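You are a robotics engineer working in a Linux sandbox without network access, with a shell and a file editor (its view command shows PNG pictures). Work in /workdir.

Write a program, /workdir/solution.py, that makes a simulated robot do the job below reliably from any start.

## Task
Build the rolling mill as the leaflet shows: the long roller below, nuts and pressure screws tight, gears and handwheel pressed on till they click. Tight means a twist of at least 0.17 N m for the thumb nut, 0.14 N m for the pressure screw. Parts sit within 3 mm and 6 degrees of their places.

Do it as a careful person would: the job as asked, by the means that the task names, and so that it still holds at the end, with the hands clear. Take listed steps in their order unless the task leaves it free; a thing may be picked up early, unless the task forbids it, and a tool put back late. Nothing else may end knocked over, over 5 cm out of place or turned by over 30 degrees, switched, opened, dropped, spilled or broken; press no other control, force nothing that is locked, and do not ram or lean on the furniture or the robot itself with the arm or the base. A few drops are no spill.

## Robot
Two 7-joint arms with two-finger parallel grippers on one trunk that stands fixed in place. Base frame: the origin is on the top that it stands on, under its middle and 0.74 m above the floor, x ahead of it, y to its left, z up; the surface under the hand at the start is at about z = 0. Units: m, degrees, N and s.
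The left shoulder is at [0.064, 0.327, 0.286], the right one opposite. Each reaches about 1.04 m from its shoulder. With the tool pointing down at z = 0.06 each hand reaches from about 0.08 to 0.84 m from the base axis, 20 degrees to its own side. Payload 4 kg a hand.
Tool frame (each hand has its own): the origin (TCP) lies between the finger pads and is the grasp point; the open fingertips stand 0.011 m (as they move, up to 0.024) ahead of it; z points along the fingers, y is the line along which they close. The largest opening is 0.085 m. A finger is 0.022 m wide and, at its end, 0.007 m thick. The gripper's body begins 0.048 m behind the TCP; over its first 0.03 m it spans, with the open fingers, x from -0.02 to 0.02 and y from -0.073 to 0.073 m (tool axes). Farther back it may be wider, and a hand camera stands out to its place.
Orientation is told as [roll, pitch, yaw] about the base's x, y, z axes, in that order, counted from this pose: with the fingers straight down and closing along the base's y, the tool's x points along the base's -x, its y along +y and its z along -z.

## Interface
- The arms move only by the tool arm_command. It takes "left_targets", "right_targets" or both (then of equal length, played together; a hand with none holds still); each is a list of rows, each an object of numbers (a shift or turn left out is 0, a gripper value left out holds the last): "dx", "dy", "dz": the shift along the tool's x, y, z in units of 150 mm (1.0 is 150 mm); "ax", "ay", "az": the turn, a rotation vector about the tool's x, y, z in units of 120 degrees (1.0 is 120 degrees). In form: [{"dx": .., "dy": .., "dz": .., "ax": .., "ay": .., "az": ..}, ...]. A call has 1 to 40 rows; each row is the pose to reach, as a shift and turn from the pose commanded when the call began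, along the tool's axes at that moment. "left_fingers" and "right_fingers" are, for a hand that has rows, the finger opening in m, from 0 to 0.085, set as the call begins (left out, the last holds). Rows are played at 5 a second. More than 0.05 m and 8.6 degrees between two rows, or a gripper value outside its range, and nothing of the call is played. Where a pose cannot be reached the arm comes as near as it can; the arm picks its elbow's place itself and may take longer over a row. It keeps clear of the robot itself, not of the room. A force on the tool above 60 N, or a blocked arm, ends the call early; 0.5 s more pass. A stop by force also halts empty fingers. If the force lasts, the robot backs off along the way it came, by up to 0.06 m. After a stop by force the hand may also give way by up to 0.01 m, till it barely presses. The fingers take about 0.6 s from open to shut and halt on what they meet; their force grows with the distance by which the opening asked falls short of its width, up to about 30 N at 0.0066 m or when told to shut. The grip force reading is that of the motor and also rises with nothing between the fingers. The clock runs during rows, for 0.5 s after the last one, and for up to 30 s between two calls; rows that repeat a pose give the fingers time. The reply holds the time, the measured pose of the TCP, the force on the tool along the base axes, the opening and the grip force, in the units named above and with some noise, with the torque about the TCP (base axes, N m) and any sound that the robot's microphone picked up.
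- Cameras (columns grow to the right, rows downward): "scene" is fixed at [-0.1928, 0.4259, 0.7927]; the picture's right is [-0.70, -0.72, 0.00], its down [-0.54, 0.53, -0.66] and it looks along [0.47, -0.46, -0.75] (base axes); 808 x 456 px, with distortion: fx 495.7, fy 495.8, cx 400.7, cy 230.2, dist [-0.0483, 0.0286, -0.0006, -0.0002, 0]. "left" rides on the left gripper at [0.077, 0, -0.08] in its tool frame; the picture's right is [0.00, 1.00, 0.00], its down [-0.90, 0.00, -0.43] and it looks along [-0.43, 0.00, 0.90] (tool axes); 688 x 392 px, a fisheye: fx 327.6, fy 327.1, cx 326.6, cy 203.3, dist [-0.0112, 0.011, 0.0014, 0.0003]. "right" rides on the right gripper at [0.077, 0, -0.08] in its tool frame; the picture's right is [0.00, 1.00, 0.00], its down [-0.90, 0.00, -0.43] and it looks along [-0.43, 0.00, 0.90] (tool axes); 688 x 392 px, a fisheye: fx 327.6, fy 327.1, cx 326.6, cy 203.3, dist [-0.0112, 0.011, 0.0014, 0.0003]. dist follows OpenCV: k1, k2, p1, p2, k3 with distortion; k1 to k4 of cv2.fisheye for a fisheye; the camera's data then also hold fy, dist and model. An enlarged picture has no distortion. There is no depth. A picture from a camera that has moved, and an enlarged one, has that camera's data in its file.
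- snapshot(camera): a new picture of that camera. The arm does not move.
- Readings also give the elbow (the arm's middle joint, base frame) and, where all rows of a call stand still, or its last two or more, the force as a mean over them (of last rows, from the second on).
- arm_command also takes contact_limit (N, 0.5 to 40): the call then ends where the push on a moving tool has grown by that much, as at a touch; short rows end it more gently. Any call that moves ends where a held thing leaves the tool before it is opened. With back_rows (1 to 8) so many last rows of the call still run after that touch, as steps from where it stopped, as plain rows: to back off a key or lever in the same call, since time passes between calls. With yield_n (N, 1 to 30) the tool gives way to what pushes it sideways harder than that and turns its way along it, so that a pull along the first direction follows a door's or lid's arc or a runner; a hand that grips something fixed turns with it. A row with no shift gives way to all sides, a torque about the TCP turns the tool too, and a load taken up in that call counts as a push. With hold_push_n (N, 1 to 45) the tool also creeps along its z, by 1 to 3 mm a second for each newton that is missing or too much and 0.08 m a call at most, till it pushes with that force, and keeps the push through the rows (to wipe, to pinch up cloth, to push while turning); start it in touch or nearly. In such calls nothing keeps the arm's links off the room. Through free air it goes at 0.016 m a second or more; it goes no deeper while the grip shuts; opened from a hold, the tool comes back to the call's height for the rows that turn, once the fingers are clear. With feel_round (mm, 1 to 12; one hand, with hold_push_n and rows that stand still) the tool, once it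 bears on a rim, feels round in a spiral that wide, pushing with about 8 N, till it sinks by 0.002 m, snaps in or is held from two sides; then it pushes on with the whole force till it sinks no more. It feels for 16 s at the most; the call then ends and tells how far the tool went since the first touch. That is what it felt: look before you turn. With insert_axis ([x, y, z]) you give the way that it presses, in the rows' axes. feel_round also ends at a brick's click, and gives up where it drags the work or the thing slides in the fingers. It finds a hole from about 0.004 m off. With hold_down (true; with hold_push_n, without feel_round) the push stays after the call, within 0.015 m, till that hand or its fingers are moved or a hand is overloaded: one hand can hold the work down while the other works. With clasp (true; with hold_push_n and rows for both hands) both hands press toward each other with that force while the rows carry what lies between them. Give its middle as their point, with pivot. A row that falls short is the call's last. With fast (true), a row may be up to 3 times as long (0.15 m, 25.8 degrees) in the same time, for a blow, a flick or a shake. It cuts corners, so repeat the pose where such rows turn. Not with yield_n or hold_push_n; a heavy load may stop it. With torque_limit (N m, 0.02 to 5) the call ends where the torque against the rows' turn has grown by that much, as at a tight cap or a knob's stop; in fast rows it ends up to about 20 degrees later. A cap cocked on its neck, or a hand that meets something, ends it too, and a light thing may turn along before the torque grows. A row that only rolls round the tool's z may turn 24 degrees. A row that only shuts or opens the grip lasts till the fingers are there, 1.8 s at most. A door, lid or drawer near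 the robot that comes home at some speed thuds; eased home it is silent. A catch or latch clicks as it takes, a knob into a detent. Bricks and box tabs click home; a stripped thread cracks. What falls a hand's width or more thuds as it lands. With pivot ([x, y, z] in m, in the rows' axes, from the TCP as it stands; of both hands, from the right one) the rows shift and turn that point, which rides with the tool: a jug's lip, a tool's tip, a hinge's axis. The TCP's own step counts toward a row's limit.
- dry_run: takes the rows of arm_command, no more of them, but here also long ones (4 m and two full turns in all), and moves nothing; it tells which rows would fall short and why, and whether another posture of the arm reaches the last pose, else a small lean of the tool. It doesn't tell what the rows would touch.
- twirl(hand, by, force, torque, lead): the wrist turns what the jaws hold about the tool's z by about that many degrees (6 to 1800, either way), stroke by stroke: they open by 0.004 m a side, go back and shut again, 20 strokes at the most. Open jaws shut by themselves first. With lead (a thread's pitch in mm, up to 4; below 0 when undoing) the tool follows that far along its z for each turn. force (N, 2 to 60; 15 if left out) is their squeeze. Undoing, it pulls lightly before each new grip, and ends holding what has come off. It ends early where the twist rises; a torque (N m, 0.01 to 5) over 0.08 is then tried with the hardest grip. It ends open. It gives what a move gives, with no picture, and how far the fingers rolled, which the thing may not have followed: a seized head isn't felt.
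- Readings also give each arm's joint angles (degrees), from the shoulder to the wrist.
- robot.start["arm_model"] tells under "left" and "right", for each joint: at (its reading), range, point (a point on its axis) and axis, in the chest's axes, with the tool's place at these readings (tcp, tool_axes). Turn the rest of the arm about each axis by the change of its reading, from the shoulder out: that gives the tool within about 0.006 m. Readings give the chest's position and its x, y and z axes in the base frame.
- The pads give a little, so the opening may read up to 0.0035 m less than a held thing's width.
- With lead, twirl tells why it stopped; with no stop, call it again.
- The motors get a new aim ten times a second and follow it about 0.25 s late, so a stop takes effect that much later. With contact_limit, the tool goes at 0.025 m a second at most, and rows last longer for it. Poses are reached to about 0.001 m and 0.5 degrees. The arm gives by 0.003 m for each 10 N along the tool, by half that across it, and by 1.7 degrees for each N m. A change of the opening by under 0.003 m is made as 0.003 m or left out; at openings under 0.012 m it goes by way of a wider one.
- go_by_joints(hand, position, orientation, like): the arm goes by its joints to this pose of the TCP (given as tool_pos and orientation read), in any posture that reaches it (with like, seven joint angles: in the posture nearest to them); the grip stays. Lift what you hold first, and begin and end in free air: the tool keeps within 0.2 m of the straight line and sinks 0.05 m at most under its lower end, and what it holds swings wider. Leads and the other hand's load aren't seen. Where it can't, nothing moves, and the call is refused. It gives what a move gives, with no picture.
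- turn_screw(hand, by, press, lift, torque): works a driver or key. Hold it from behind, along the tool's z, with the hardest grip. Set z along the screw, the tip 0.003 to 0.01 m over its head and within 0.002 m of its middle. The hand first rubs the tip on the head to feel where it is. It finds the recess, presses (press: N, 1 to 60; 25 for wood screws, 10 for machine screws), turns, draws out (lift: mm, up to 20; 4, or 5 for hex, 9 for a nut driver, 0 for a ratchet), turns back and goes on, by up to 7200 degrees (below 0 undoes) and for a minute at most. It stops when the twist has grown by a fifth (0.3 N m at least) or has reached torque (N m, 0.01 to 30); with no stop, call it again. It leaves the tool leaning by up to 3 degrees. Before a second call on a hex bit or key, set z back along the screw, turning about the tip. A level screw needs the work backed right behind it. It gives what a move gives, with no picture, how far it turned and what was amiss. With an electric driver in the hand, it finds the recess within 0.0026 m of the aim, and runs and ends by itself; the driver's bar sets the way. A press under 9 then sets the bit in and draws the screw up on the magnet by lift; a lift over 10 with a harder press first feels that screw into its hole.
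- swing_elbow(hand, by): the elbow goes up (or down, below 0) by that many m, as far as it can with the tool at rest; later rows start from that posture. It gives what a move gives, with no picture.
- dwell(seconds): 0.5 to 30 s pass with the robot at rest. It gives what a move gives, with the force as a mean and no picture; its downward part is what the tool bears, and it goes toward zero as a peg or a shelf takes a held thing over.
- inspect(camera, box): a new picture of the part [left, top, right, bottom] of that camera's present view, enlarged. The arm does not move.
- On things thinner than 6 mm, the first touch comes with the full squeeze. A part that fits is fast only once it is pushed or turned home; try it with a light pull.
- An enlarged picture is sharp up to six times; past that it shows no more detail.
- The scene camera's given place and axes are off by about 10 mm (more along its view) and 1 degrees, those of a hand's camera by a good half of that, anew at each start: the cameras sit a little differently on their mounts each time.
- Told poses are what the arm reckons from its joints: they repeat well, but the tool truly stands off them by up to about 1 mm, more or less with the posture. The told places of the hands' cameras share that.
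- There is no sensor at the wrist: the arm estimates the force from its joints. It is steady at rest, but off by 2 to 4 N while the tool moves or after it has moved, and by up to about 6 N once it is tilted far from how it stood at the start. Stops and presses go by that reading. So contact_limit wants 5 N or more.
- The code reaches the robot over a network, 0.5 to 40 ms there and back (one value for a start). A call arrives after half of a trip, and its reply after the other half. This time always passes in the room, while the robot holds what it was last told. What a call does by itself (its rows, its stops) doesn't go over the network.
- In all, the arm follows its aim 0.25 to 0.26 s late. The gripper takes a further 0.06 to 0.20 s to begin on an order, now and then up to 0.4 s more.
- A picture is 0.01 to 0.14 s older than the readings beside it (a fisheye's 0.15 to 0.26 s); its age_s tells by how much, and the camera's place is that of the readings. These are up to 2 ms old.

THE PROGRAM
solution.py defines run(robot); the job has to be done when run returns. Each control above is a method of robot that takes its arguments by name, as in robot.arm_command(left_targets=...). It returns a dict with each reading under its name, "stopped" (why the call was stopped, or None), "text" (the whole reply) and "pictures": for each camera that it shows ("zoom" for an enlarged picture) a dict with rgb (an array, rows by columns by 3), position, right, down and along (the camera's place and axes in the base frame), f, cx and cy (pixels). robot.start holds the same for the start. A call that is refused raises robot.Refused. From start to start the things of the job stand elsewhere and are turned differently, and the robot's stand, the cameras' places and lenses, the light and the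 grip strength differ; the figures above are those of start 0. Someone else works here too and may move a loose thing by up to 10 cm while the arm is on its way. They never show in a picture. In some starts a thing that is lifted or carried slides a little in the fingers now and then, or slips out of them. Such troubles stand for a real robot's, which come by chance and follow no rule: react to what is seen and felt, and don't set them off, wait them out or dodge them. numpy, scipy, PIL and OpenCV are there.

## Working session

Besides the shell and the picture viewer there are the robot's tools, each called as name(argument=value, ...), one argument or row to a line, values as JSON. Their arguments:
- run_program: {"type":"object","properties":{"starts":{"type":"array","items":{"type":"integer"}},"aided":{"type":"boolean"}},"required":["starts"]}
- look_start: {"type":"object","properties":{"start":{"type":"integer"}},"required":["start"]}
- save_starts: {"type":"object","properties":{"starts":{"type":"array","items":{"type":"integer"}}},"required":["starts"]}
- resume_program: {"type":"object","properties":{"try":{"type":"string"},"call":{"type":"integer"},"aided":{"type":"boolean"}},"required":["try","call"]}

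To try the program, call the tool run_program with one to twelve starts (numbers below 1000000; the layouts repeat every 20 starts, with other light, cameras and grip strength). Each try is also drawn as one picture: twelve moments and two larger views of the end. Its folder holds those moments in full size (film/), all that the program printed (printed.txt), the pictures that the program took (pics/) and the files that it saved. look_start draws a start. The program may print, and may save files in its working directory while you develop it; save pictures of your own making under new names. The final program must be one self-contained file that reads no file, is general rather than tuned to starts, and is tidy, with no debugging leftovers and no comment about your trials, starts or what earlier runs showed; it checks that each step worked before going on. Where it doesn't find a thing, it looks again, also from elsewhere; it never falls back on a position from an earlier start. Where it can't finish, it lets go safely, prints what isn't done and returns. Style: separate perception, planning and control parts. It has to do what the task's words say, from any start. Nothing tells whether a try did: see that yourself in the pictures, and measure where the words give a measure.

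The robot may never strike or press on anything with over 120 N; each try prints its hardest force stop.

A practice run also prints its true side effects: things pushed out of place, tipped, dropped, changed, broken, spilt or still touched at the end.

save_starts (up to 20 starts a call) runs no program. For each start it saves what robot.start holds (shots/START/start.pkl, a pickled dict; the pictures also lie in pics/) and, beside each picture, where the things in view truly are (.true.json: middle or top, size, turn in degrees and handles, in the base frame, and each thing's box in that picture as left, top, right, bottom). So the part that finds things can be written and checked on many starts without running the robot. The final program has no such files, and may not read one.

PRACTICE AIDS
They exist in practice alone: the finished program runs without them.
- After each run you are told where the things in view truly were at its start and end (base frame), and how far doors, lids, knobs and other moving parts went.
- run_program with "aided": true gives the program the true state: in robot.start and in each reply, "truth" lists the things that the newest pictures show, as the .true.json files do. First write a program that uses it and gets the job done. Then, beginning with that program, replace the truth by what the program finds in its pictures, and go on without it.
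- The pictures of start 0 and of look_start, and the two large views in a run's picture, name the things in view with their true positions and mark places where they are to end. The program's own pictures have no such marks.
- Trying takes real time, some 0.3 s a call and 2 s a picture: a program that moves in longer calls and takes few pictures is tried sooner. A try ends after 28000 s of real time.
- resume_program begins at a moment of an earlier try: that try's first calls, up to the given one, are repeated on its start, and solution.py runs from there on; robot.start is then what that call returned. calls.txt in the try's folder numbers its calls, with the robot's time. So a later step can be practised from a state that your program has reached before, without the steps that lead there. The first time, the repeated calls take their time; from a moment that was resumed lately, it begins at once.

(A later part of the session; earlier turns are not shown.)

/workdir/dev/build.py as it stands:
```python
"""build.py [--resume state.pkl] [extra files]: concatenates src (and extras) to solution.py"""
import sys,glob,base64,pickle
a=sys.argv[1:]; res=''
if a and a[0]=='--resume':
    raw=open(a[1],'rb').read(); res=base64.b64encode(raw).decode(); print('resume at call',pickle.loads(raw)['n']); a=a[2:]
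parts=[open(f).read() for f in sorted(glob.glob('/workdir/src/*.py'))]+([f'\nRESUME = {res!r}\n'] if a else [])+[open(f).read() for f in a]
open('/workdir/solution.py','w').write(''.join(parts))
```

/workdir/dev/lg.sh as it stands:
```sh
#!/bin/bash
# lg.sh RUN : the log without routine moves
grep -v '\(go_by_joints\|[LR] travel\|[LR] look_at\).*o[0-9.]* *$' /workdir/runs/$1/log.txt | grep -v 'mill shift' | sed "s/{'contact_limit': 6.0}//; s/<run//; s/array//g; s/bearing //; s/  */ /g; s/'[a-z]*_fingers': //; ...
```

resume_program(
  try="019_start4",
  call=665,
)

```text
start 4: the program ran to its end; ended at 2262 s after 101 calls; force stops 0; side effects: none; picture: runs/023_start4/film.png
truly, at the start (base frame, m): short bearing block middle [0.231, -0.032, 0.019], turned -156.0 degrees; tall bearing block middle [0.157, 0.283, 0.011], turned 138.0 degrees; short bearing block middle [0.23, 0.322, 0.019], turned -90.0 degrees; short bearing block middle [0.28, 0.194, 0.019], turned -105.0 degrees; tall bearing block middle [0.388, 0.148, 0.027], turned 65.0 degrees; short bearing block middle [0.292, 0.322, 0.019], turned -90.0 degrees; long roller middle [0.38, 0.258, 0.027], turned 180.0 degrees; short roller middle [0.4, -0.154, 0.027], turned 180.0 degrees; top bridge middle [0.323, -0.148, 0.027], turned -90.0 degrees; brass gear middle [0.245, -0.124, 0.027], turned 180.0 degrees; black gear middle [0.245, -0.179, 0.027], turned 180.0 degrees; handwheel middle [0.245, -0.24, 0.05], turned 180.0 degrees; thumb nut middle [0.22, -0.087, 0.02], turned 75.0 degrees; pressure screw middle [0.156, 0.186, 0.01], turned 156.0 degrees; thumb nut middle [0.146, -0.158, 0.008], turned -85.0 degrees; pressure screw middle [0.142, -0.084, 0.011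], turned 144.0 degrees
truly, at the end (base frame, m): long roller middle [0.325, 0.04, 0.06], turned 180.0 degrees; short roller middle [0.325, 0.048, 0.09], turned 180.0 degrees; top bridge middle [0.325, 0.053, 0.115], turned -90.0 degrees; brass gear middle [0.325, -0.006, 0.06], turned 179.0 degrees; black gear middle [0.325, -0.006, 0.09], turned 1.0 degrees; handwheel middle [0.325, -0.021, 0.06], turned -180.0 degrees; thumb nut middle [0.348, 0.011, 0.126], turned 160.0 degrees; pressure screw middle [0.325, 0.011, 0.133], turned 30.0 degrees; thumb nut middle [0.302, 0.095, 0.126], turned -144.0 degrees; pressure screw middle [0.325, 0.095, 0.133], turned -177.0 degrees
The rolling mill is built.
```

```bash
cd /workdir; dev/lg.sh 023_start4 | grep -v 'pick_up\|in hand\|followed\|look_closely' | sed 's/<press_on<put//'; ls runs/023_start4/*push*
```

```text
CHECKPOINT 13 call 665 cpu 1 03:33:01
PLAN brass gear 3s -> brass gear c3.7 w30 lean 11/14 drop 0 from [ -79. -174. 28.] grip [-8.5 0. 20.05]
 #676 2099s R _slide<ease<back_out at [ -79.4 -162.23 100.58] F[ 1. -1. -4.] o29.6 
 #677 2100s R _slide<travel<put at [ -79.53 -161.98 145.68] F[ 1. -0. -2.] o29.6 
 #679 2109s R _slide<travel<put at [ -0.1 -115.84 76.79] F[ 0. 0. -2.] o29.6 
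 #682 2111s R _slide<ease<put at [ 0.6 -107.54 75.99] F[-1. -1. -3.] o29.6 
 #685 2114s R _slide<ease<feed at [ -0.12 -99.14 77.08] F[-0. -1. -3.] o29.3 STOP10 the force on the tool 
 #686 2116s R _slide<ease<feed at [ 0.18 -98.84 77.18] F[-1. -2. -2.] o29.3 STOP4 the force on the tool 
 #687 2120s R feel_for_hole<feed<put {'hold_push_n': 8, 'feel_round': 3} at [ -0.19 -74.84 78.07] F[ 1. -4. 0.] o29.3 STOP5 it sank and bears agai
 #688 2121s R _slide<ease<feed at [ -0.27 -75.84 77.67] F[ 1. -2. -1.] o29.3 
 #689 2122s R _slide<push_till_click<press_on at [ -0.17 -75.34 77.77] F[ 0. -7. 1.] o29.3 
 #690 2123s R _slide<push_till_click<press_on at [ 0.02 -75.04 77.77] F[-0. -8. 2.] o29.3 
 #691 2124s R _slide<push_till_click<press_on at [ 0.22 -74.64 77.77] F[ 0. -12. 2.] o29.3 
 #692 2125s R _slide<push_till_click<press_on at [ 0.22 -74.44 77.77] F[ 0. -16. 3.] o29.3 
 #693 2126s R _slide<push_till_click<press_on at [ 0.22 -73.44 77.97] F[ 0. -18. 3.] o29.3 heard: snap
 #694 2127s R _slide<push_till_click<press_on at [ 0.32 -73.64 77.87] F[ 0. -4. -0.] o29.3 
 #695 2129s R set_opening<open_for<release {0.0375} at [ -0.68 -72.64 77.67] F[ 1. -2. -2.] o37.6 
 #696 2132s R _slide<ease<back_out at [ 0.35 -125.93 77.9 ] F[ 2. 1. -1.] o37.6 
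CHECKPOINT 14 call 696 cpu 6 03:33:54
PLAN black gear 6s -> black gear c4.6 w30 lean 14/14 drop 0 from [ -81. -230. 27.] grip [-8.5 0. 20.05]
 #710 2168s L _slide<ease<back_out at [ -81.19 -216.9 100.62] F[ 2. 0. -2.] o29.3 
 #715 2180s L _slide<ease<put at [ 0.06 -90.42 107.97] F[ 2. -1. -1.] o29.3 
 #718 2184s L _slide<ease<feed at [ -0.12 -75.23 108.36] F[ 1. -2. 0.] o29.3 
 #719 2185s L _slide<push_till_click<press_on at [ -0.12 -74.03 108.66] F[ 2. -3. -0.] o29.3 
 #720 2186s L _slide<push_till_click<press_on at [ -0.02 -73.83 108.76] F[ 2. -5. -1.] o29.3 
 #721 2188s L _slide<push_till_click<press_on at [ -0.32 -73.63 108.96] F[ 3. -9. -2.] o29.3 
 #722 2189s L _slide<push_till_click<press_on at [ -0.02 -73.23 109.16] F[ 2. -12. -0.] o29.3 
 #723 2190s L _slide<push_till_click<press_on at [ -0.22 -73.03 109.36] F[ 4. -15. -1.] o29.3 
frame [-0.07 0.16 0.13][ 0.1 -0.2 -0.1]
 #726 2192s L _slide<push_till_click<press_on at [ -0.42 -72.73 109.56] F[ 3. -18. -2.] o29.3 
frame [0.21 0.45 0.01][ 0.1 -0.2 -0.1]
 #729 2194s L _slide<push_till_click<press_on at [ -0.42 -71.93 109.56] F[ 4. -18. -3.] o29.3 heard: snap
frame [-0.15 0.22 -0.13][ 0. -0.1 -0. ]
 #732 2196s L _slide<push_till_click<press_on at [ -0.12 -72.23 108.86] F[ 2. -0. 3.] o29.3 
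 #733 2197s L set_opening<open_for<release {0.0375} at [ -0.22 -72.23 107.86] F[2. 0. 0.] o37.2 
 #734 2200s L _slide<ease<back_out at [ 0.03 -110.02 107.38] F[ 2. 1. -1.] o37.2 
CHECKPOINT 15 call 734 cpu 14 03:34:49
PLAN handwheel 7s -> handwheel c4.2 w75 lean 15/33 drop 0 from [ -81. -291. 50.] grip [-0. 0. 4.55]
 #745 2224s L _slide<ease<back_out at [ -80.57 -290.48 109.66] F[ 2. 1. -2.] o75.1 
 #751 2237s L _slide<ease<put at [ 3.19 -96.18 63.89] F[ 2. -1. -3.] o75.1 
 #754 2242s L _slide<ease<feed at [ 2.81 -76.09 63.48] F[ 1. -2. -2.] o75.1 
 #755 2242s L _slide<push_till_click<press_on at [ 2.71 -75.79 63.48] F[ 1. -6. -2.] o75.1 
 #756 2244s L _slide<push_till_click<press_on at [ 2.51 -75.59 63.58] F[ 2. -10. -3.] o75.1 
 #757 2245s L _slide<push_till_click<press_on at [ 2.51 -75.59 63.88] F[ 2. -11. -4.] o75.1 
 #758 2246s L _slide<push_till_click<press_on at [ 2.31 -75.69 64.18] F[ 2. -15. -4.] o75.1 
 #759 2247s L _slide<push_till_click<press_on at [ 2.21 -75.49 64.28] F[ 2. -19. -5.] o75.1 
 #760 2248s L _slide<push_till_click<press_on at [ 2.31 -74.29 64.28] F[ 2. -21. -5.] o75.1 heard: snap
 #761 2249s L _slide<push_till_click<press_on at [ 2.31 -74.29 63.58] F[-0. -1. -1.] o75.1 
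 #762 2251s L set_opening<open_for<release {0.0825} at [ 2.31 -74.19 63.48] F[ 2. -1. -2.] o83.2 
 #763 2253s L _slide<ease<back_out at [ 2.08 -114.86 63.4 ] F[ 2. -0. -1.] o83.2 
PRINT The rolling mill is built.
runs/023_start4/v0725_push.jpg
runs/023_start4/v0728_push.jpg
runs/023_start4/v0731_push.jpg
```

```bash
cd /workdir; python dev/build.py dev/spy.py
```

```text
(no output)
```

run_program(
  starts=[3,6,8,11,15,16],
)

```text
start 3: the program ran to its end; ended at 2351 s after 795 calls; force stops 0; side effects: none; picture: runs/024_start3/film.png
truly, at the start (base frame, m): short bearing block middle [0.222, 0.166, 0.019], turned 90.0 degrees; tall bearing block middle [0.161, 0.192, 0.015], turned 34.0 degrees; short bearing block middle [0.23, 0.272, 0.019], turned -90.0 degrees; short bearing block middle [0.295, 0.11, 0.019], turned 41.0 degrees; tall bearing block middle [0.282, 0.161, 0.027], turned 108.0 degrees; short bearing block middle [0.292, 0.272, 0.019], turned -90.0 degrees; long roller middle [0.38, 0.208, 0.027], turned 180.0 degrees; short roller middle [0.4, -0.204, 0.027], turned 180.0 degrees; top bridge middle [0.323, -0.198, 0.027], turned -90.0 degrees; brass gear middle [0.245, -0.174, 0.027], turned 180.0 degrees; black gear middle [0.245, -0.229, 0.027], turned 180.0 degrees; handwheel middle [0.245, -0.29, 0.05], turned 180.0 degrees; thumb nut middle [0.176, 0.091, 0.008], turned 41.0 degrees; pressure screw middle [0.153, 0.007, 0.01], turned -46.0 degrees; thumb nut middle [0.123, -0.145, 0.008], turned 7.0 degrees; pressure screw middle [0.14, -0.163, 0.011], turned -22.0 degrees
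truly, at the end (base frame, m): short bearing block middle [0.326, 0.046, 0.053], turned -90.0 degrees; tall bearing block middle [0.326, 0.046, 0.075], turned 90.0 degrees; short bearing block middle [0.326, -0.039, 0.098], turned -90.0 degrees; short bearing block middle [0.326, -0.038, 0.053], turned 90.0 degrees; tall bearing block middle [0.326, -0.038, 0.075], turned 90.0 degrees; short bearing block middle [0.326, 0.046, 0.098], turned -90.0 degrees; long roller middle [0.326, -0.009, 0.06], turned -180.0 degrees; short roller middle [0.326, -0.002, 0.09], turned -180.0 degrees; top bridge middle [0.326, 0.003, 0.115], turned -90.0 degrees; brass gear middle [0.326, -0.056, 0.06], turned 178.0 degrees; black gear middle [0.326, -0.056, 0.09], turned -180.0 degrees; handwheel middle [0.326, -0.07, 0.06], turned 180.0 degrees; thumb nut middle [0.349, -0.038, 0.126], turned 49.0 degrees; pressure screw middle [0.326, 0.045, 0.133], turned 53.0 degrees; thumb nut middle [0.302, 0.046, 0.126], turned 172.0 degrees; pressure screw middle [0.326, -0.039, 0.133], turned -93.0 degrees
Trouble: the thumb nut does not lie as it did.
The rolling mill is built.

start 6: the program ran to its end; ended at 2166 s after 713 calls; force stops 0; side effects: none; picture: runs/024_start6/film.png
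truly, at the start (base frame, m): short bearing block middle [0.195, 0.095, 0.019], turned -178.0 degrees; tall bearing block middle [0.219, -0.092, 0.027], turned -81.0 degrees; short bearing block middle [0.23, 0.272, 0.019], turned -90.0 degrees; short bearing block middle [0.298, 0.328, 0.019], turned 11.0 degrees; tall bearing block middle [0.267, 0.097, 0.027], turned 28.0 degrees; short bearing block middle [0.292, 0.272, 0.019], turned -90.0 degrees; long roller middle [0.38, 0.208, 0.027], turned 180.0 degrees; short roller middle [0.4, -0.204, 0.027], turned 180.0 degrees; top bridge middle [0.323, -0.198, 0.027], turned -90.0 degrees; brass gear middle [0.245, -0.174, 0.027], turned 180.0 degrees; black gear middle [0.245, -0.229, 0.027], turned 180.0 degrees; handwheel middle [0.245, -0.29, 0.05], turned 180.0 degrees; thumb nut middle [0.119, 0.181, 0.008], turned 113.0 degrees; pressure screw middle [0.141, -0.232, 0.011], turned 28.0 degrees; thumb nut middle [0.163, -0.057, 0.008], turned -16.0 degrees; pressure screw middle [0.158, 0.044, 0.011], turned 23.0 degrees
truly, at the end (base frame, m): short bearing block middle [0.326, -0.039, 0.053], turned -90.0 degrees; tall bearing block middle [0.325, -0.039, 0.075], turned -90.0 degrees; short bearing block middle [0.325, -0.039, 0.098], turned 90.0 degrees; short bearing block middle [0.326, 0.046, 0.053], turned 90.0 degrees; tall bearing block middle [0.325, 0.046, 0.075], turned -90.0 degrees; short bearing block middle [0.325, 0.046, 0.098], turned -90.0 degrees; long roller middle [0.326, -0.01, 0.06], turned 180.0 degrees; short roller middle [0.325, -0.002, 0.09], turned 180.0 degrees; top bridge middle [0.326, 0.003, 0.115], turned 90.0 degrees; brass gear middle [0.326, -0.056, 0.06], turned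 3.0 degrees; black gear middle [0.325, -0.056, 0.09], turned 1.0 degrees; handwheel middle [0.326, -0.071, 0.06], turned -180.0 degrees; thumb nut middle [0.349, -0.039, 0.126], turned 118.0 degrees; pressure screw middle [0.325, 0.045, 0.133], turned 53.0 degrees; thumb nut middle [0.302, 0.045, 0.126], turned -25.0 degrees; pressure screw middle [0.326, -0.039, 0.133], turned 90.0 degrees
Trouble: the part has slipped from the fingers.
The rolling mill is built.

start 8: the program ran to its end; ended at 2389 s after 957 calls; force stops 0; side effects: none; picture: runs/024_start8/film.png
truly, at the start (base frame, m): short bearing block middle [0.198, 0.038, 0.019], turned -26.0 degrees; tall bearing block middle [0.2, -0.037, 0.027], turned -132.0 degrees; short bearing block middle [0.23, 0.172, 0.019], turned -90.0 degrees; short bearing block middle [0.291, 0.228, 0.019], turned -127.0 degrees; tall bearing block middle [0.368, 0.225, 0.027], turned 72.0 degrees; short bearing block middle [0.292, 0.172, 0.019], turned -90.0 degrees; long roller middle [0.38, 0.108, 0.027], turned 180.0 degrees; short roller middle [0.4, -0.304, 0.027], turned 180.0 degrees; top bridge middle [0.323, -0.298, 0.027], turned -90.0 degrees; brass gear middle [0.245, -0.274, 0.027], turned 180.0 degrees; black gear middle [0.245, -0.329, 0.027], turned 180.0 degrees; handwheel middle [0.245, -0.39, 0.05], turned 180.0 degrees; thumb nut middle [0.129, 0.027, 0.008], turned 18.0 degrees; pressure screw middle [0.15, 0.128, 0.011], turned -24.0 degrees; thumb nut middle [0.155, -0.328, 0.008], turned -91.0 degrees; pressure screw middle [0.257, -0.19, 0.023], turned 12.0 degrees
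truly, at the end (base frame, m): short bearing block middle [0.326, -0.14, 0.053], turned -90.0 degrees; tall bearing block middle [0.326, -0.14, 0.075], turned -90.0 degrees; short bearing block middle [0.326, -0.139, 0.098], turned -90.0 degrees; short bearing block middle [0.326, -0.055, 0.053], turned 90.0 degrees; tall bearing block middle [0.326, -0.055, 0.075], turned 90.0 degrees; short bearing block middle [0.326, -0.055, 0.098], turned 90.0 degrees; long roller middle [0.326, -0.111, 0.06], turned -180.0 degrees; short roller middle [0.326, -0.103, 0.09], turned -180.0 degrees; top bridge middle [0.326, -0.097, 0.116], turned -90.0 degrees; brass gear middle [0.245, -0.273, 0.027], turned 180.0 degrees; black gear middle [0.245, -0.328, 0.027], turned 180.0 degrees; handwheel middle [0.245, -0.39, 0.05], turned 180.0 degrees; thumb nut middle [0.349, -0.139, 0.128], turned 98.0 degrees; pressure screw middle [0.15, 0.128, 0.011], turned -24.0 degrees; thumb nut middle [0.228, 0.067, 0.02], turned -52.0 degrees; pressure screw middle [0.256, -0.185, 0.023], turned 69.0 degrees
Trouble: the thumb nut does not get tight.
Trouble: the thumb nut does not lie as it did.
Trouble: the thumb nut does not go into its place.
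Trouble: the thumb nut is not between the fingers.
Trouble: the thumb nut does not go into its place.
Trouble: the thumb nut does not go into its place.
Trouble: the thumb nut does not go into its place.
Trouble: the thumb nut does not go into its place.
Trouble: the thumb nut does not go into its place.
Trouble: the thumb nut does not go into its place.
Trouble: the thumb nut does not go into its place.
Trouble: the thumb nut does not go into its place.
Trouble: the thumb nut does not go into its place.
Trouble: the thumb nut could not be mounted.
Not done: thumb nut, thumb nut, pressure screw, pressure screw, brass gear, black gear, handwheel.

start 11: the program ran to its end; ended at 1005 s after 498 calls; force stops 0; side effects: none; picture: runs/024_start11/film.png
truly, at the start (base frame, m): short bearing block middle [0.164, 0.134, 0.007], turned -121.0 degrees; tall bearing block middle [0.23, 0.174, 0.027], turned -118.0 degrees; short bearing block middle [0.23, 0.272, 0.019], turned -90.0 degrees; short bearing block middle [0.301, 0.231, 0.019], turned -71.0 degrees; tall bearing block middle [0.43, 0.268, 0.027], turned 100.0 degrees; short bearing block middle [0.292, 0.272, 0.019], turned -90.0 degrees; long roller middle [0.38, 0.208, 0.027], turned 180.0 degrees; short roller middle [0.4, -0.204, 0.027], turned 180.0 degrees; top bridge middle [0.323, -0.198, 0.027], turned -90.0 degrees; brass gear middle [0.245, -0.174, 0.027], turned 180.0 degrees; black gear middle [0.245, -0.229, 0.027], turned 180.0 degrees; handwheel middle [0.245, -0.29, 0.05], turned 180.0 degrees; thumb nut middle [0.168, 0.225, 0.008], turned -57.0 degrees; pressure screw middle [0.257, -0.097, 0.023], turned -93.0 degrees; thumb nut middle [0.153, -0.234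, 0.008], turned -149.0 degrees; pressure screw middle [0.134, -0.142, 0.01], turned 125.0 degrees
truly, at the end (base frame, m): short bearing block middle [0.325, -0.04, 0.053], turned 90.0 degrees; tall bearing block middle [0.325, -0.04, 0.075], turned 90.0 degrees; short bearing block middle [0.325, -0.04, 0.098], turned -90.0 degrees; short bearing block middle [0.325, 0.044, 0.053], turned -90.0 degrees; tall bearing block middle [0.325, 0.044, 0.075], turned 90.0 degrees; short bearing block middle [0.292, 0.272, 0.019], turned -90.0 degrees; long roller middle [0.325, -0.012, 0.06], turned 180.0 degrees; short roller middle [0.325, -0.003, 0.09], turned -180.0 degrees; top bridge middle [0.323, -0.198, 0.027], turned -90.0 degrees; brass gear middle [0.245, -0.173, 0.027], turned 180.0 degrees; thumb nut middle [0.168, 0.225, 0.008], turned -57.0 degrees; pressure screw middle [0.251, -0.097, 0.023], turned -151.0 degrees; thumb nut middle [0.153, -0.234, 0.008], turned -149.0 degrees; pressure screw middle [0.134, -0.142, 0.01], turned 125.0 degrees
Trouble: the right hand does not come free.
Trouble: no short bearing block is found that a hand could bring.
Not done: upper bearing block, top bridge, thumb nut, thumb nut, pressure screw, pressure screw, brass gear, black gear, handwheel.

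start 15: the program ran to its end; ended at 2081 s after 675 calls; force stops 0; side effects: none; picture: runs/024_start15/film.png
truly, at the start (base frame, m): short bearing block middle [0.23, 0.142, 0.019], turned -90.0 degrees; tall bearing block middle [0.151, 0.127, 0.015], turned -80.0 degrees; short bearing block middle [0.23, 0.272, 0.019], turned -90.0 degrees; short bearing block middle [0.271, 0.091, 0.019], turned 69.0 degrees; tall bearing block middle [0.323, 0.131, 0.027], turned -7.0 degrees; short bearing block middle [0.292, 0.272, 0.019], turned -90.0 degrees; long roller middle [0.38, 0.208, 0.027], turned 180.0 degrees; short roller middle [0.4, -0.204, 0.027], turned 180.0 degrees; top bridge middle [0.323, -0.198, 0.027], turned -90.0 degrees; brass gear middle [0.245, -0.174, 0.027], turned 180.0 degrees; black gear middle [0.245, -0.229, 0.027], turned 180.0 degrees; handwheel middle [0.245, -0.29, 0.05], turned 180.0 degrees; thumb nut middle [0.174, 0.069, 0.008], turned -2.0 degrees; pressure screw middle [0.168, 0.249, 0.01], turned 90.0 degrees; thumb nut middle [0.134, -0.137, 0.008], turned 54.0 degrees; pressure screw middle [0.127, -0.062, 0.011], turned -2.0 degrees
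truly, at the end (base frame, m): short bearing block middle [0.325, -0.039, 0.053], turned -90.0 degrees; tall bearing block middle [0.325, 0.045, 0.075], turned 90.0 degrees; short bearing block middle [0.325, -0.039, 0.098], turned -90.0 degrees; short bearing block middle [0.325, 0.045, 0.053], turned -90.0 degrees; tall bearing block middle [0.325, -0.039, 0.075], turned 90.0 degrees; short bearing block middle [0.325, 0.045, 0.098], turned 90.0 degrees; long roller middle [0.325, -0.01, 0.06], turned 180.0 degrees; short roller middle [0.325, -0.002, 0.09], turned 180.0 degrees; top bridge middle [0.325, 0.003, 0.115], turned 90.0 degrees; brass gear middle [0.325, -0.057, 0.06], turned 177.0 degrees; black gear middle [0.325, -0.057, 0.09], turned 179.0 degrees; handwheel middle [0.325, -0.071, 0.06], turned 180.0 degrees; thumb nut middle [0.348, -0.039, 0.126], turned -36.0 degrees; pressure screw middle [0.325, 0.045, 0.133], turned 177.0 degrees; thumb nut middle [0.302, 0.045, 0.126], turned -145.0 degrees; pressure screw middle [0.325, -0.039, 0.133], turned -131.0 degrees
Trouble: the tall bearing block does not lie as it did.
The rolling mill is built.

start 16: the program ran to its end; ended at 2158 s after 721 calls; force stops 0; side effects: none; picture: runs/024_start16/film.png
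truly, at the start (base frame, m): short bearing block middle [0.196, 0.16, 0.019], turned -45.0 degrees; tall bearing block middle [0.211, 0.214, 0.027], turned -54.0 degrees; short bearing block middle [0.23, 0.272, 0.019], turned -90.0 degrees; short bearing block middle [0.292, 0.142, 0.019], turned -90.0 degrees; tall bearing block middle [0.357, 0.109, 0.027], turned 176.0 degrees; short bearing block middle [0.292, 0.272, 0.019], turned -90.0 degrees; long roller middle [0.38, 0.208, 0.027], turned 180.0 degrees; short roller middle [0.4, -0.204, 0.027], turned 180.0 degrees; top bridge middle [0.323, -0.198, 0.027], turned -90.0 degrees; brass gear middle [0.245, -0.174, 0.027], turned 180.0 degrees; black gear middle [0.245, -0.229, 0.027], turned 180.0 degrees; handwheel middle [0.245, -0.29, 0.05], turned 180.0 degrees; thumb nut middle [0.169, -0.043, 0.008], turned 56.0 degrees; pressure screw middle [0.15, 0.007, 0.01], turned -136.0 degrees; thumb nut middle [0.245, -0.097, 0.02], turned 47.0 degrees; pressure screw middle [0.162, -0.178, 0.011], turned -23.0 degrees
truly, at the end (base frame, m): short bearing block middle [0.325, 0.046, 0.053], turned 90.0 degrees; tall bearing block middle [0.325, 0.046, 0.075], turned 90.0 degrees; short bearing block middle [0.325, 0.046, 0.098], turned -90.0 degrees; short bearing block middle [0.325, -0.039, 0.053], turned 90.0 degrees; tall bearing block middle [0.325, -0.039, 0.075], turned 90.0 degrees; short bearing block middle [0.325, -0.039, 0.098], turned -90.0 degrees; long roller middle [0.325, -0.01, 0.06], turned 180.0 degrees; short roller middle [0.325, -0.002, 0.09], turned 180.0 degrees; top bridge middle [0.325, 0.003, 0.115], turned -90.0 degrees; brass gear middle [0.325, -0.056, 0.06], turned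 5.0 degrees; black gear middle [0.325, -0.056, 0.09], turned 180.0 degrees; handwheel middle [0.325, -0.071, 0.06], turned -180.0 degrees; thumb nut middle [0.302, 0.045, 0.126], turned 38.0 degrees; pressure screw middle [0.325, -0.039, 0.133], turned -39.0 degrees; thumb nut middle [0.349, -0.039, 0.126], turned 117.0 degrees; pressure screw middle [0.325, 0.045, 0.133], turned 167.0 degrees
Trouble: the part has slipped from the fingers.
Trouble: the part has slipped from the fingers.
The rolling mill is built.
```

```bash
cd /workdir; ls runs | tail -12; wc -l src/*.py; cat dev/lg.sh
```

```text
019_start12
019_start4
020_start4
021_start4
022_start4
023_start4
024_start11
024_start15
024_start16
024_start3
024_start6
024_start8
  271 src/a_geometry.py
  389 src/b_models.py
  247 src/c_perception.py
  264 src/d_recognition.py
   95 src/e_planning.py
  257 src/f_grasping.py
  186 src/g_control.py
  350 src/h_job.py
 2059 total
#!/bin/bash
# lg.sh RUN : the log without routine moves
grep -v '\(go_by_joints\|[LR] travel\|[LR] look_at\).*o[0-9.]* *$' /workdir/runs/$1/log.txt | grep -v 'mill shift' | sed "s/{'contact_limit': 6.0}//; s/<run//; s/array//g; s/bearing //; s/  */ /g; s/'[a-z]*_fingers': //; s/STOP stopped in row \([0-9]*\).*\(heard.*\)/STOP\1 \2/; s/STOP stopped in row \([0-9]*\)[^:]*: \(.\{22\}\).*/STOP\1 \2/" | cut -c1-${2:-170}
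```

```bash
cd /workdir; cat src/h_job.py
```

```text
# ======================================================================================
# Control: looking at the bench
# ======================================================================================

BENCH_GUESSES = ((300, 0, 0), (330, 100, 0), (330, -100, 0))
BENCH_MATCH = 0.45


class Crew:
    """Both hands, of which one works at a time, and what they have seen of the bench."""

    def __init__(self, robot):
        link = Link(robot)
        self.hands = self.left, self.right = Hand(link, "left"), Hand(link, "right")
        self.hand, self.scene = self.left, Scene()

    def park(self):
        self.hand.travel(self.hand.arm.parked(), self.scene.bodies())

    def call_on(self, hand):
        """Makes room for this hand to work."""
        if hand is not self.hand:
            self.park()
            self.hand = hand

    def look_at(self, target, radius, tool):
        """The views, one or none, that the working hand gets of the target from that pose."""
        route = None if tool is None else self.hand.route_to(tool, self.scene.bodies())
        if route is None:
            return []
        self.hand.take_route(route)
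        return [self.hand.look(target, radius)]

    def look_along(self, sight, target, distance, radius, near=None):
        hand = self.hand
        near = hand.pose if near is None else near
        tool = best_viewpoint(hand.arm, near, target, distance, sight, hand.opening, self.scene.bodies())
        return self.look_at(target, radius, tool)

    def look_around(self, target, distance, radius, first_heading=0):
        return [view for heading in first_heading + np.array([0, 120, 240])
                for view in self.look_along(slanted(heading, 22), target, distance, radius)]

    def find_bench(self):
        """Finds the board roughly, from high above."""
        for hand in (self.right, self.left):
            hand.go_by_joints(hand.arm.parked())
        for guess in np.array(BENCH_GUESSES, float):
            self.left.go_by_joints(viewpoint(guess, 500, -Z, 0))
            bench, score = find_bench(self.left.look(guess, 520))
            if score > BENCH_MATCH:
                self.left.arm.base = self.right.arm.base = inverse(bench)
                return
        raise Trouble("the board with the mill's frame is not to be seen")

    def calibrate(self):
        """Fits the working arm and its camera to views of the mill's frame."""
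        arm, middle, views = self.hand.arm, POST_TOP / 2 * Z, []
        headings = np.repeat((0, 90, 180, 270), 2) * arm.side
        for extra in (0, 30):
            for heading, distance, slant in zip(headings, (250, 300, 240, 330) * 2, (5, 35, 35, 0, 0, 25, 35, 0)):
                tool = viewpoint(middle, distance + extra, slanted(heading, slant), heading)
                room = hand_clearance(arm, tool, self.hand.opening, self.scene.bodies(), AMPLE_ROOM)
                if arm.strain([tool])[0] < 4 and room >= AMPLE_ROOM:
                    views += self.look_at(middle, 105, tool)
            if calibrate(arm, views) >= 4:
                return
        raise Trouble(f"the {self.hand.side} camera does not find the mill's frame")

    def sweep(self, slant=22):
        """Views of the working hand's half of the table, each place from two sides."""
        side = self.hand.arm.side
        tiles = [np.array([x, side * y, 15.0]) for x, y in ((15, 105), (15, 315), (-165, 315), (-165, 105))]
        return [view for heading, order in ((-90 * side, tiles), (90 * side, tiles[::-1])) for tile in order
                for view in self.look_along(slanted(heading, slant), tile, 330, 150)]

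    def take_in(self, views):
        if views:
            self.scene.update(views, self.hand.arm.surroundings()[:1] + ROOM)

    def get_ready(self):
        self.find_bench()
        views = []
        for hand in self.hands:
            self.call_on(hand)
            self.calibrate()
            views += self.sweep()
        self.scene.loose = parts_in_holders()
        self.take_in(views)

    def search_near(self, kind, point):
        """Looks for a part that was last known to be at that point, or above it."""
        for distance, radius, heading in ((330, 150, 0), (240, 100, 60)):
            if self.scene.missing[kind]:
                self.take_in(self.look_around(np.r_[point[:2], 20], distance, radius, heading))

    def search_everywhere(self, slant):
        views = []
        for hand in sorted(self.hands, key=lambda hand: hand is not self.hand):
            self.call_on(hand)
            views += self.sweep(slant)
        self.take_in(views)

    def inspect(self, part):
        """The part as it is seen from two sides, or from five if it is not right where it was
        put; None if it is nowhere near."""
        radius, others = part.shape.radius + 20, self.scene.bodies()
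        x, y, _ = part.place - apply(self.hand.pose, CAMERA_PLACE)
        heading = np.degrees(np.arctan2(y, x))
        views = [self.hand.look(part.place, radius)]
        views += self.look_along(slanted(heading + 150, 25), part.place, 230, radius)
        seen = followed(part, views, others)
        if seen is None or max(gap_between(seen.pose, part.pose) / np.array([2.5, 5])) > 1:
            seen = followed(part, views + self.look_around(part.place, 230, radius, heading + 90), others)
        return seen


# ======================================================================================
# Control: bringing one part to its place
# ======================================================================================

TORQUE_RESERVE = 1.5
FIRST_PUSH, HARDEST_PUSH = 30, 40


class Errand:
    """Carries out one transfer. The load is the part in the tool's axes while it is held; the
    way out is the pose to which the hand withdraws before it goes anywhere else."""

    def __init__(self, crew, transfer):
        self.crew, self.scene, self.transfer = crew, crew.scene, transfer
        self.hand = next(hand for hand in crew.hands if hand.arm is transfer.arm)
        self.name, self.whereabouts = transfer.part.kind.name, transfer.part.place
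        self.load = self.way_out = None

    def carry_out(self):
        self.crew.call_on(self.hand)
        self.pick_up(self.look_closely())
        self.put(self.transfer.putting)

    def look_closely(self):
        """Brings the open hand over the part; gives the part as it lies now."""
        hand, taking = self.hand, self.transfer.taking
        part = self.transfer.part.at(taking.pose)
        above, radius = moved(taking.tool, HOVER * Z), part.shape.radius + 25
        sight = unit(part.place - apply(above, CAMERA_PLACE))
        views = self.crew.look_along(unit(sight * (-0.3, -0.3, 1)), part.place, 190, radius, above)
        hand.open_for(taking.grip.width)
        hand.travel(above, self.scene.bodies())
        views.append(hand.look(part.place, radius))
        self.scene.loose.remove(self.transfer.part)
        seen = followed(part, views, self.scene.bodies())
        if seen is None or gap_between(seen.pose, part.pose)[1] > 12:
            raise Mishap(f"the {self.name} does not lie as it did")
        return seen

    def pick_up(self, part):
        hand, grip = self.hand, self.transfer.taking.grip
        tool, self.way_out = part.pose @ grip.pose, hand.pose
        hand.ease(moved(tool, 22 * Z), 5)
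        if hand.ease(tool, 2.5) > 2:
            raise Trouble(f"the fingers met something at the {self.name}")
        if not hand.grip():
            raise Trouble(f"the {self.name} is not between the fingers")
        x, _, z = apply(inverse(hand.pose), part.place) - inverse(grip.pose)[:3, 3]
        self.load = part.at(shift(x, 0, z) @ inverse(grip.pose))
        self.way_out = moved(tool, HOVER * Z)
        self.back_out()

    def back_out(self):
        if self.way_out is not None and self.hand.ease(self.way_out, 5) > 5:
            raise Trouble(f"the {self.hand.side} hand does not come free")
        self.way_out = None

    def aim(self, stance):
        """Looks at load and mill together; gives the tool's pose that would seat the load."""
        hand, load = self.hand, self.load
        view = hand.look(apply(hand.pose, load.place), load.shape.radius + 40)
        if not hand.is_holding:
            raise Mishap(f"the {self.name} is no longer between the fingers")
        seen, share = seen_in_hand(load, view, self.scene.bodies())
        if share > CONFIRMED:
            self.load = load = load.at(load.kind.nearest_alike(seen.pose, inverse(stance.grip.pose)))
        mill = mill_shift(view, self.scene.mounted + [load.at(view.tool @ load.pose)])
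        return mill @ stance.pose @ inverse(load.pose)

    def feed(self, seat, seated, rest):
        """Feeds the load into its guide till it has only the rest to go, feeling around where
        it catches. Gives the seated pose as that has shown it to be."""
        hand, way = self.hand, np.array(seat.way, float)
        for tries_left in (2, 1, 0):
            if hand.ease(seat.out(seated, rest), 1.25) < 2:
                return seated
            if tries_left:
                hand.feel_for_hole(-way)
                offset = hand.pose[:3, 3] - seated[:3, 3]
                seated = moved(seated, offset - (offset @ way) * way)
        raise Trouble(f"the {self.name} does not go into its place")

    def screw_on(self, seat, seated):
        self.hand.slide(seat.out(seated, seat.catch - 2), 0.5, contact_limit=TOUCH)
        if not any(self.hand.twirl(TORQUE_RESERVE * seat.torque, seat.lead) for _ in range(6)):
            raise Trouble(f"the {self.name} does not get tight")

    def press_on(self, seat, clicks_before):
        """Presses the load home; if that takes more than the grip bears, the fingertips push it."""
        hand, bodies = self.hand, self.scene.bodies()
        with reported_trouble():
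            hand.push_till_click(-np.array(seat.way), FIRST_PUSH)
        for _ in range(2):
            if hand.link.clicks == clicks_before:
                self.let_go()
                self.back_out()
                pushing = pushing_pose(hand.arm, seat, bodies)
                hand.set_opening(ASTRIDE_SHAFT)
                hand.travel(seat.out(pushing, seat.clear), bodies + [seat.kind.at(seat.pose)])
                self.way_out = hand.pose
                hand.ease(seat.out(pushing, seat.catch), 2)
                hand.push_till_click(-np.array(seat.way), HARDEST_PUSH)
                self.back_out()
        if hand.link.clicks == clicks_before:
            raise Trouble(f"the {self.name} does not click")

    def put(self, stance):
        hand, seat, clicks_before = self.hand, stance.seat, self.hand.link.clicks
        gate = seat.out(stance.pose @ inverse(self.load.pose), seat.clear)
        hand.travel(gate, self.scene.bodies(), self.load)
        seated = self.aim(stance)
        self.way_out = seat.out(seated, seat.clear + 10)
        if seat.entry:
            hand.ease(seat.out(seated, seat.entry + 5), 4)
            seated = self.feed(seat, self.aim(stance), stance.drop + seat.catch)
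        else:
            hand.ease(seat.out(seated, stance.drop), 2.5)
        self.way_out = seat.out(seated, seat.clear + 10)
        if seat.lead:
            self.screw_on(seat, seated)
        elif seat.catch:
            self.press_on(seat, clicks_before)
        self.let_go()

    def let_go(self):
        if self.load:
            self.whereabouts, self.load = apply(self.hand.pose, self.load.place), None
        if self.way_out is not None:
            self.hand.release()

    def put_back(self):
        self.back_out()
        self.put(self.transfer.taking)

    def lower_till_touch(self):
        if self.way_out is None:
            self.way_out = self.hand.pose
        self.hand.ease(moved(self.hand.pose, -self.hand.pose[2, 3] * Z), 3)

    def withdraw(self):
        """Gets the hand empty and free. What it still holds goes back where it came from, or
        else is set down below."""
        for way in (self.put_back, self.lower_till_touch):
            if self.load and self.hand.is_holding:
                with reported_trouble():
                    way()
        with reported_trouble():
            self.let_go()
            self.back_out()


# ======================================================================================
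# Control: the job
# ======================================================================================

ATTEMPTS = 16
MISHAPS_BY_CHANCE = 3


@contextmanager
def reported_trouble():
    try:
        yield
    except Trouble as trouble:
        print(f"Trouble: {trouble}.")


def plan_for(crew, seat, shunned):
    """The next transfer for the seat; if there is none, the whole table is looked over anew."""
    for slant in (None, 22, 8, 32):
        if slant:
            crew.search_everywhere(slant)
        arms = {hand.arm: 0 if hand is crew.hand else 0.5 for hand in crew.hands}
        transfer = next_transfer(crew.scene, arms, shunned, seat)
        if transfer:
            return transfer
    raise Trouble(f"no {seat.kind.name} is found that a hand could bring")


def take_stock(crew, errand, seat, went_well):
    """Finds out where the errand has left its part; tells whether that is the seat. A part
    that has clicked home needs no look."""
    scene, stance = crew.scene, errand.transfer.putting
    part = errand.transfer.part.at(stance.pose)
    if went_well and stance.seat.catch and not stance.seat.lead:
        seen = part
    elif went_well:
        seen = crew.inspect(part)
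    else:
        crew.search_near(part.kind, errand.whereabouts)
        may_be_there = scene.missing[part.kind] and np.linalg.norm((errand.whereabouts - part.place)[:2]) < 20
        seen = crew.inspect(part) if may_be_there else None
    if seen and stance.seat is seat and seat.holds(seen) and (went_well or not seat.catch):
        scene.mounted.append(part)
        return True
    if seen:
        scene.add([seen])
    elif went_well:
        crew.search_near(part.kind, part.place)
    return False


def fill(crew, seat):
    shunned, troubles = [], []
    for _ in range(ATTEMPTS):
        errand, went_well = Errand(crew, plan_for(crew, seat, shunned)), True
        try:
            errand.carry_out()
        except Trouble as trouble:
            print(f"Trouble: {trouble}.")
            troubles.append(trouble)
            went_well = False
            if not isinstance(trouble, Mishap) or len(troubles) > MISHAPS_BY_CHANCE:
                shunned += [errand.transfer.taking.tool, errand.transfer.putting.tool]
        errand.withdraw()
        with reported_trouble():
            if take_stock(crew, errand, seat, went_well):
                return
    raise Trouble(f"the {seat.name} could not be mounted")


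def run(robot):
    crew = Crew(robot)
    with reported_trouble():
        crew.get_ready()
        for seat in SEATS:
            fill(crew, seat)
    with reported_trouble():
        crew.park()
    not_done = [seat.name for seat in SEATS[len(crew.scene.mounted):]]
    print(f"Not done: {', '.join(not_done)}." if not_done else "The rolling mill is built.")
```

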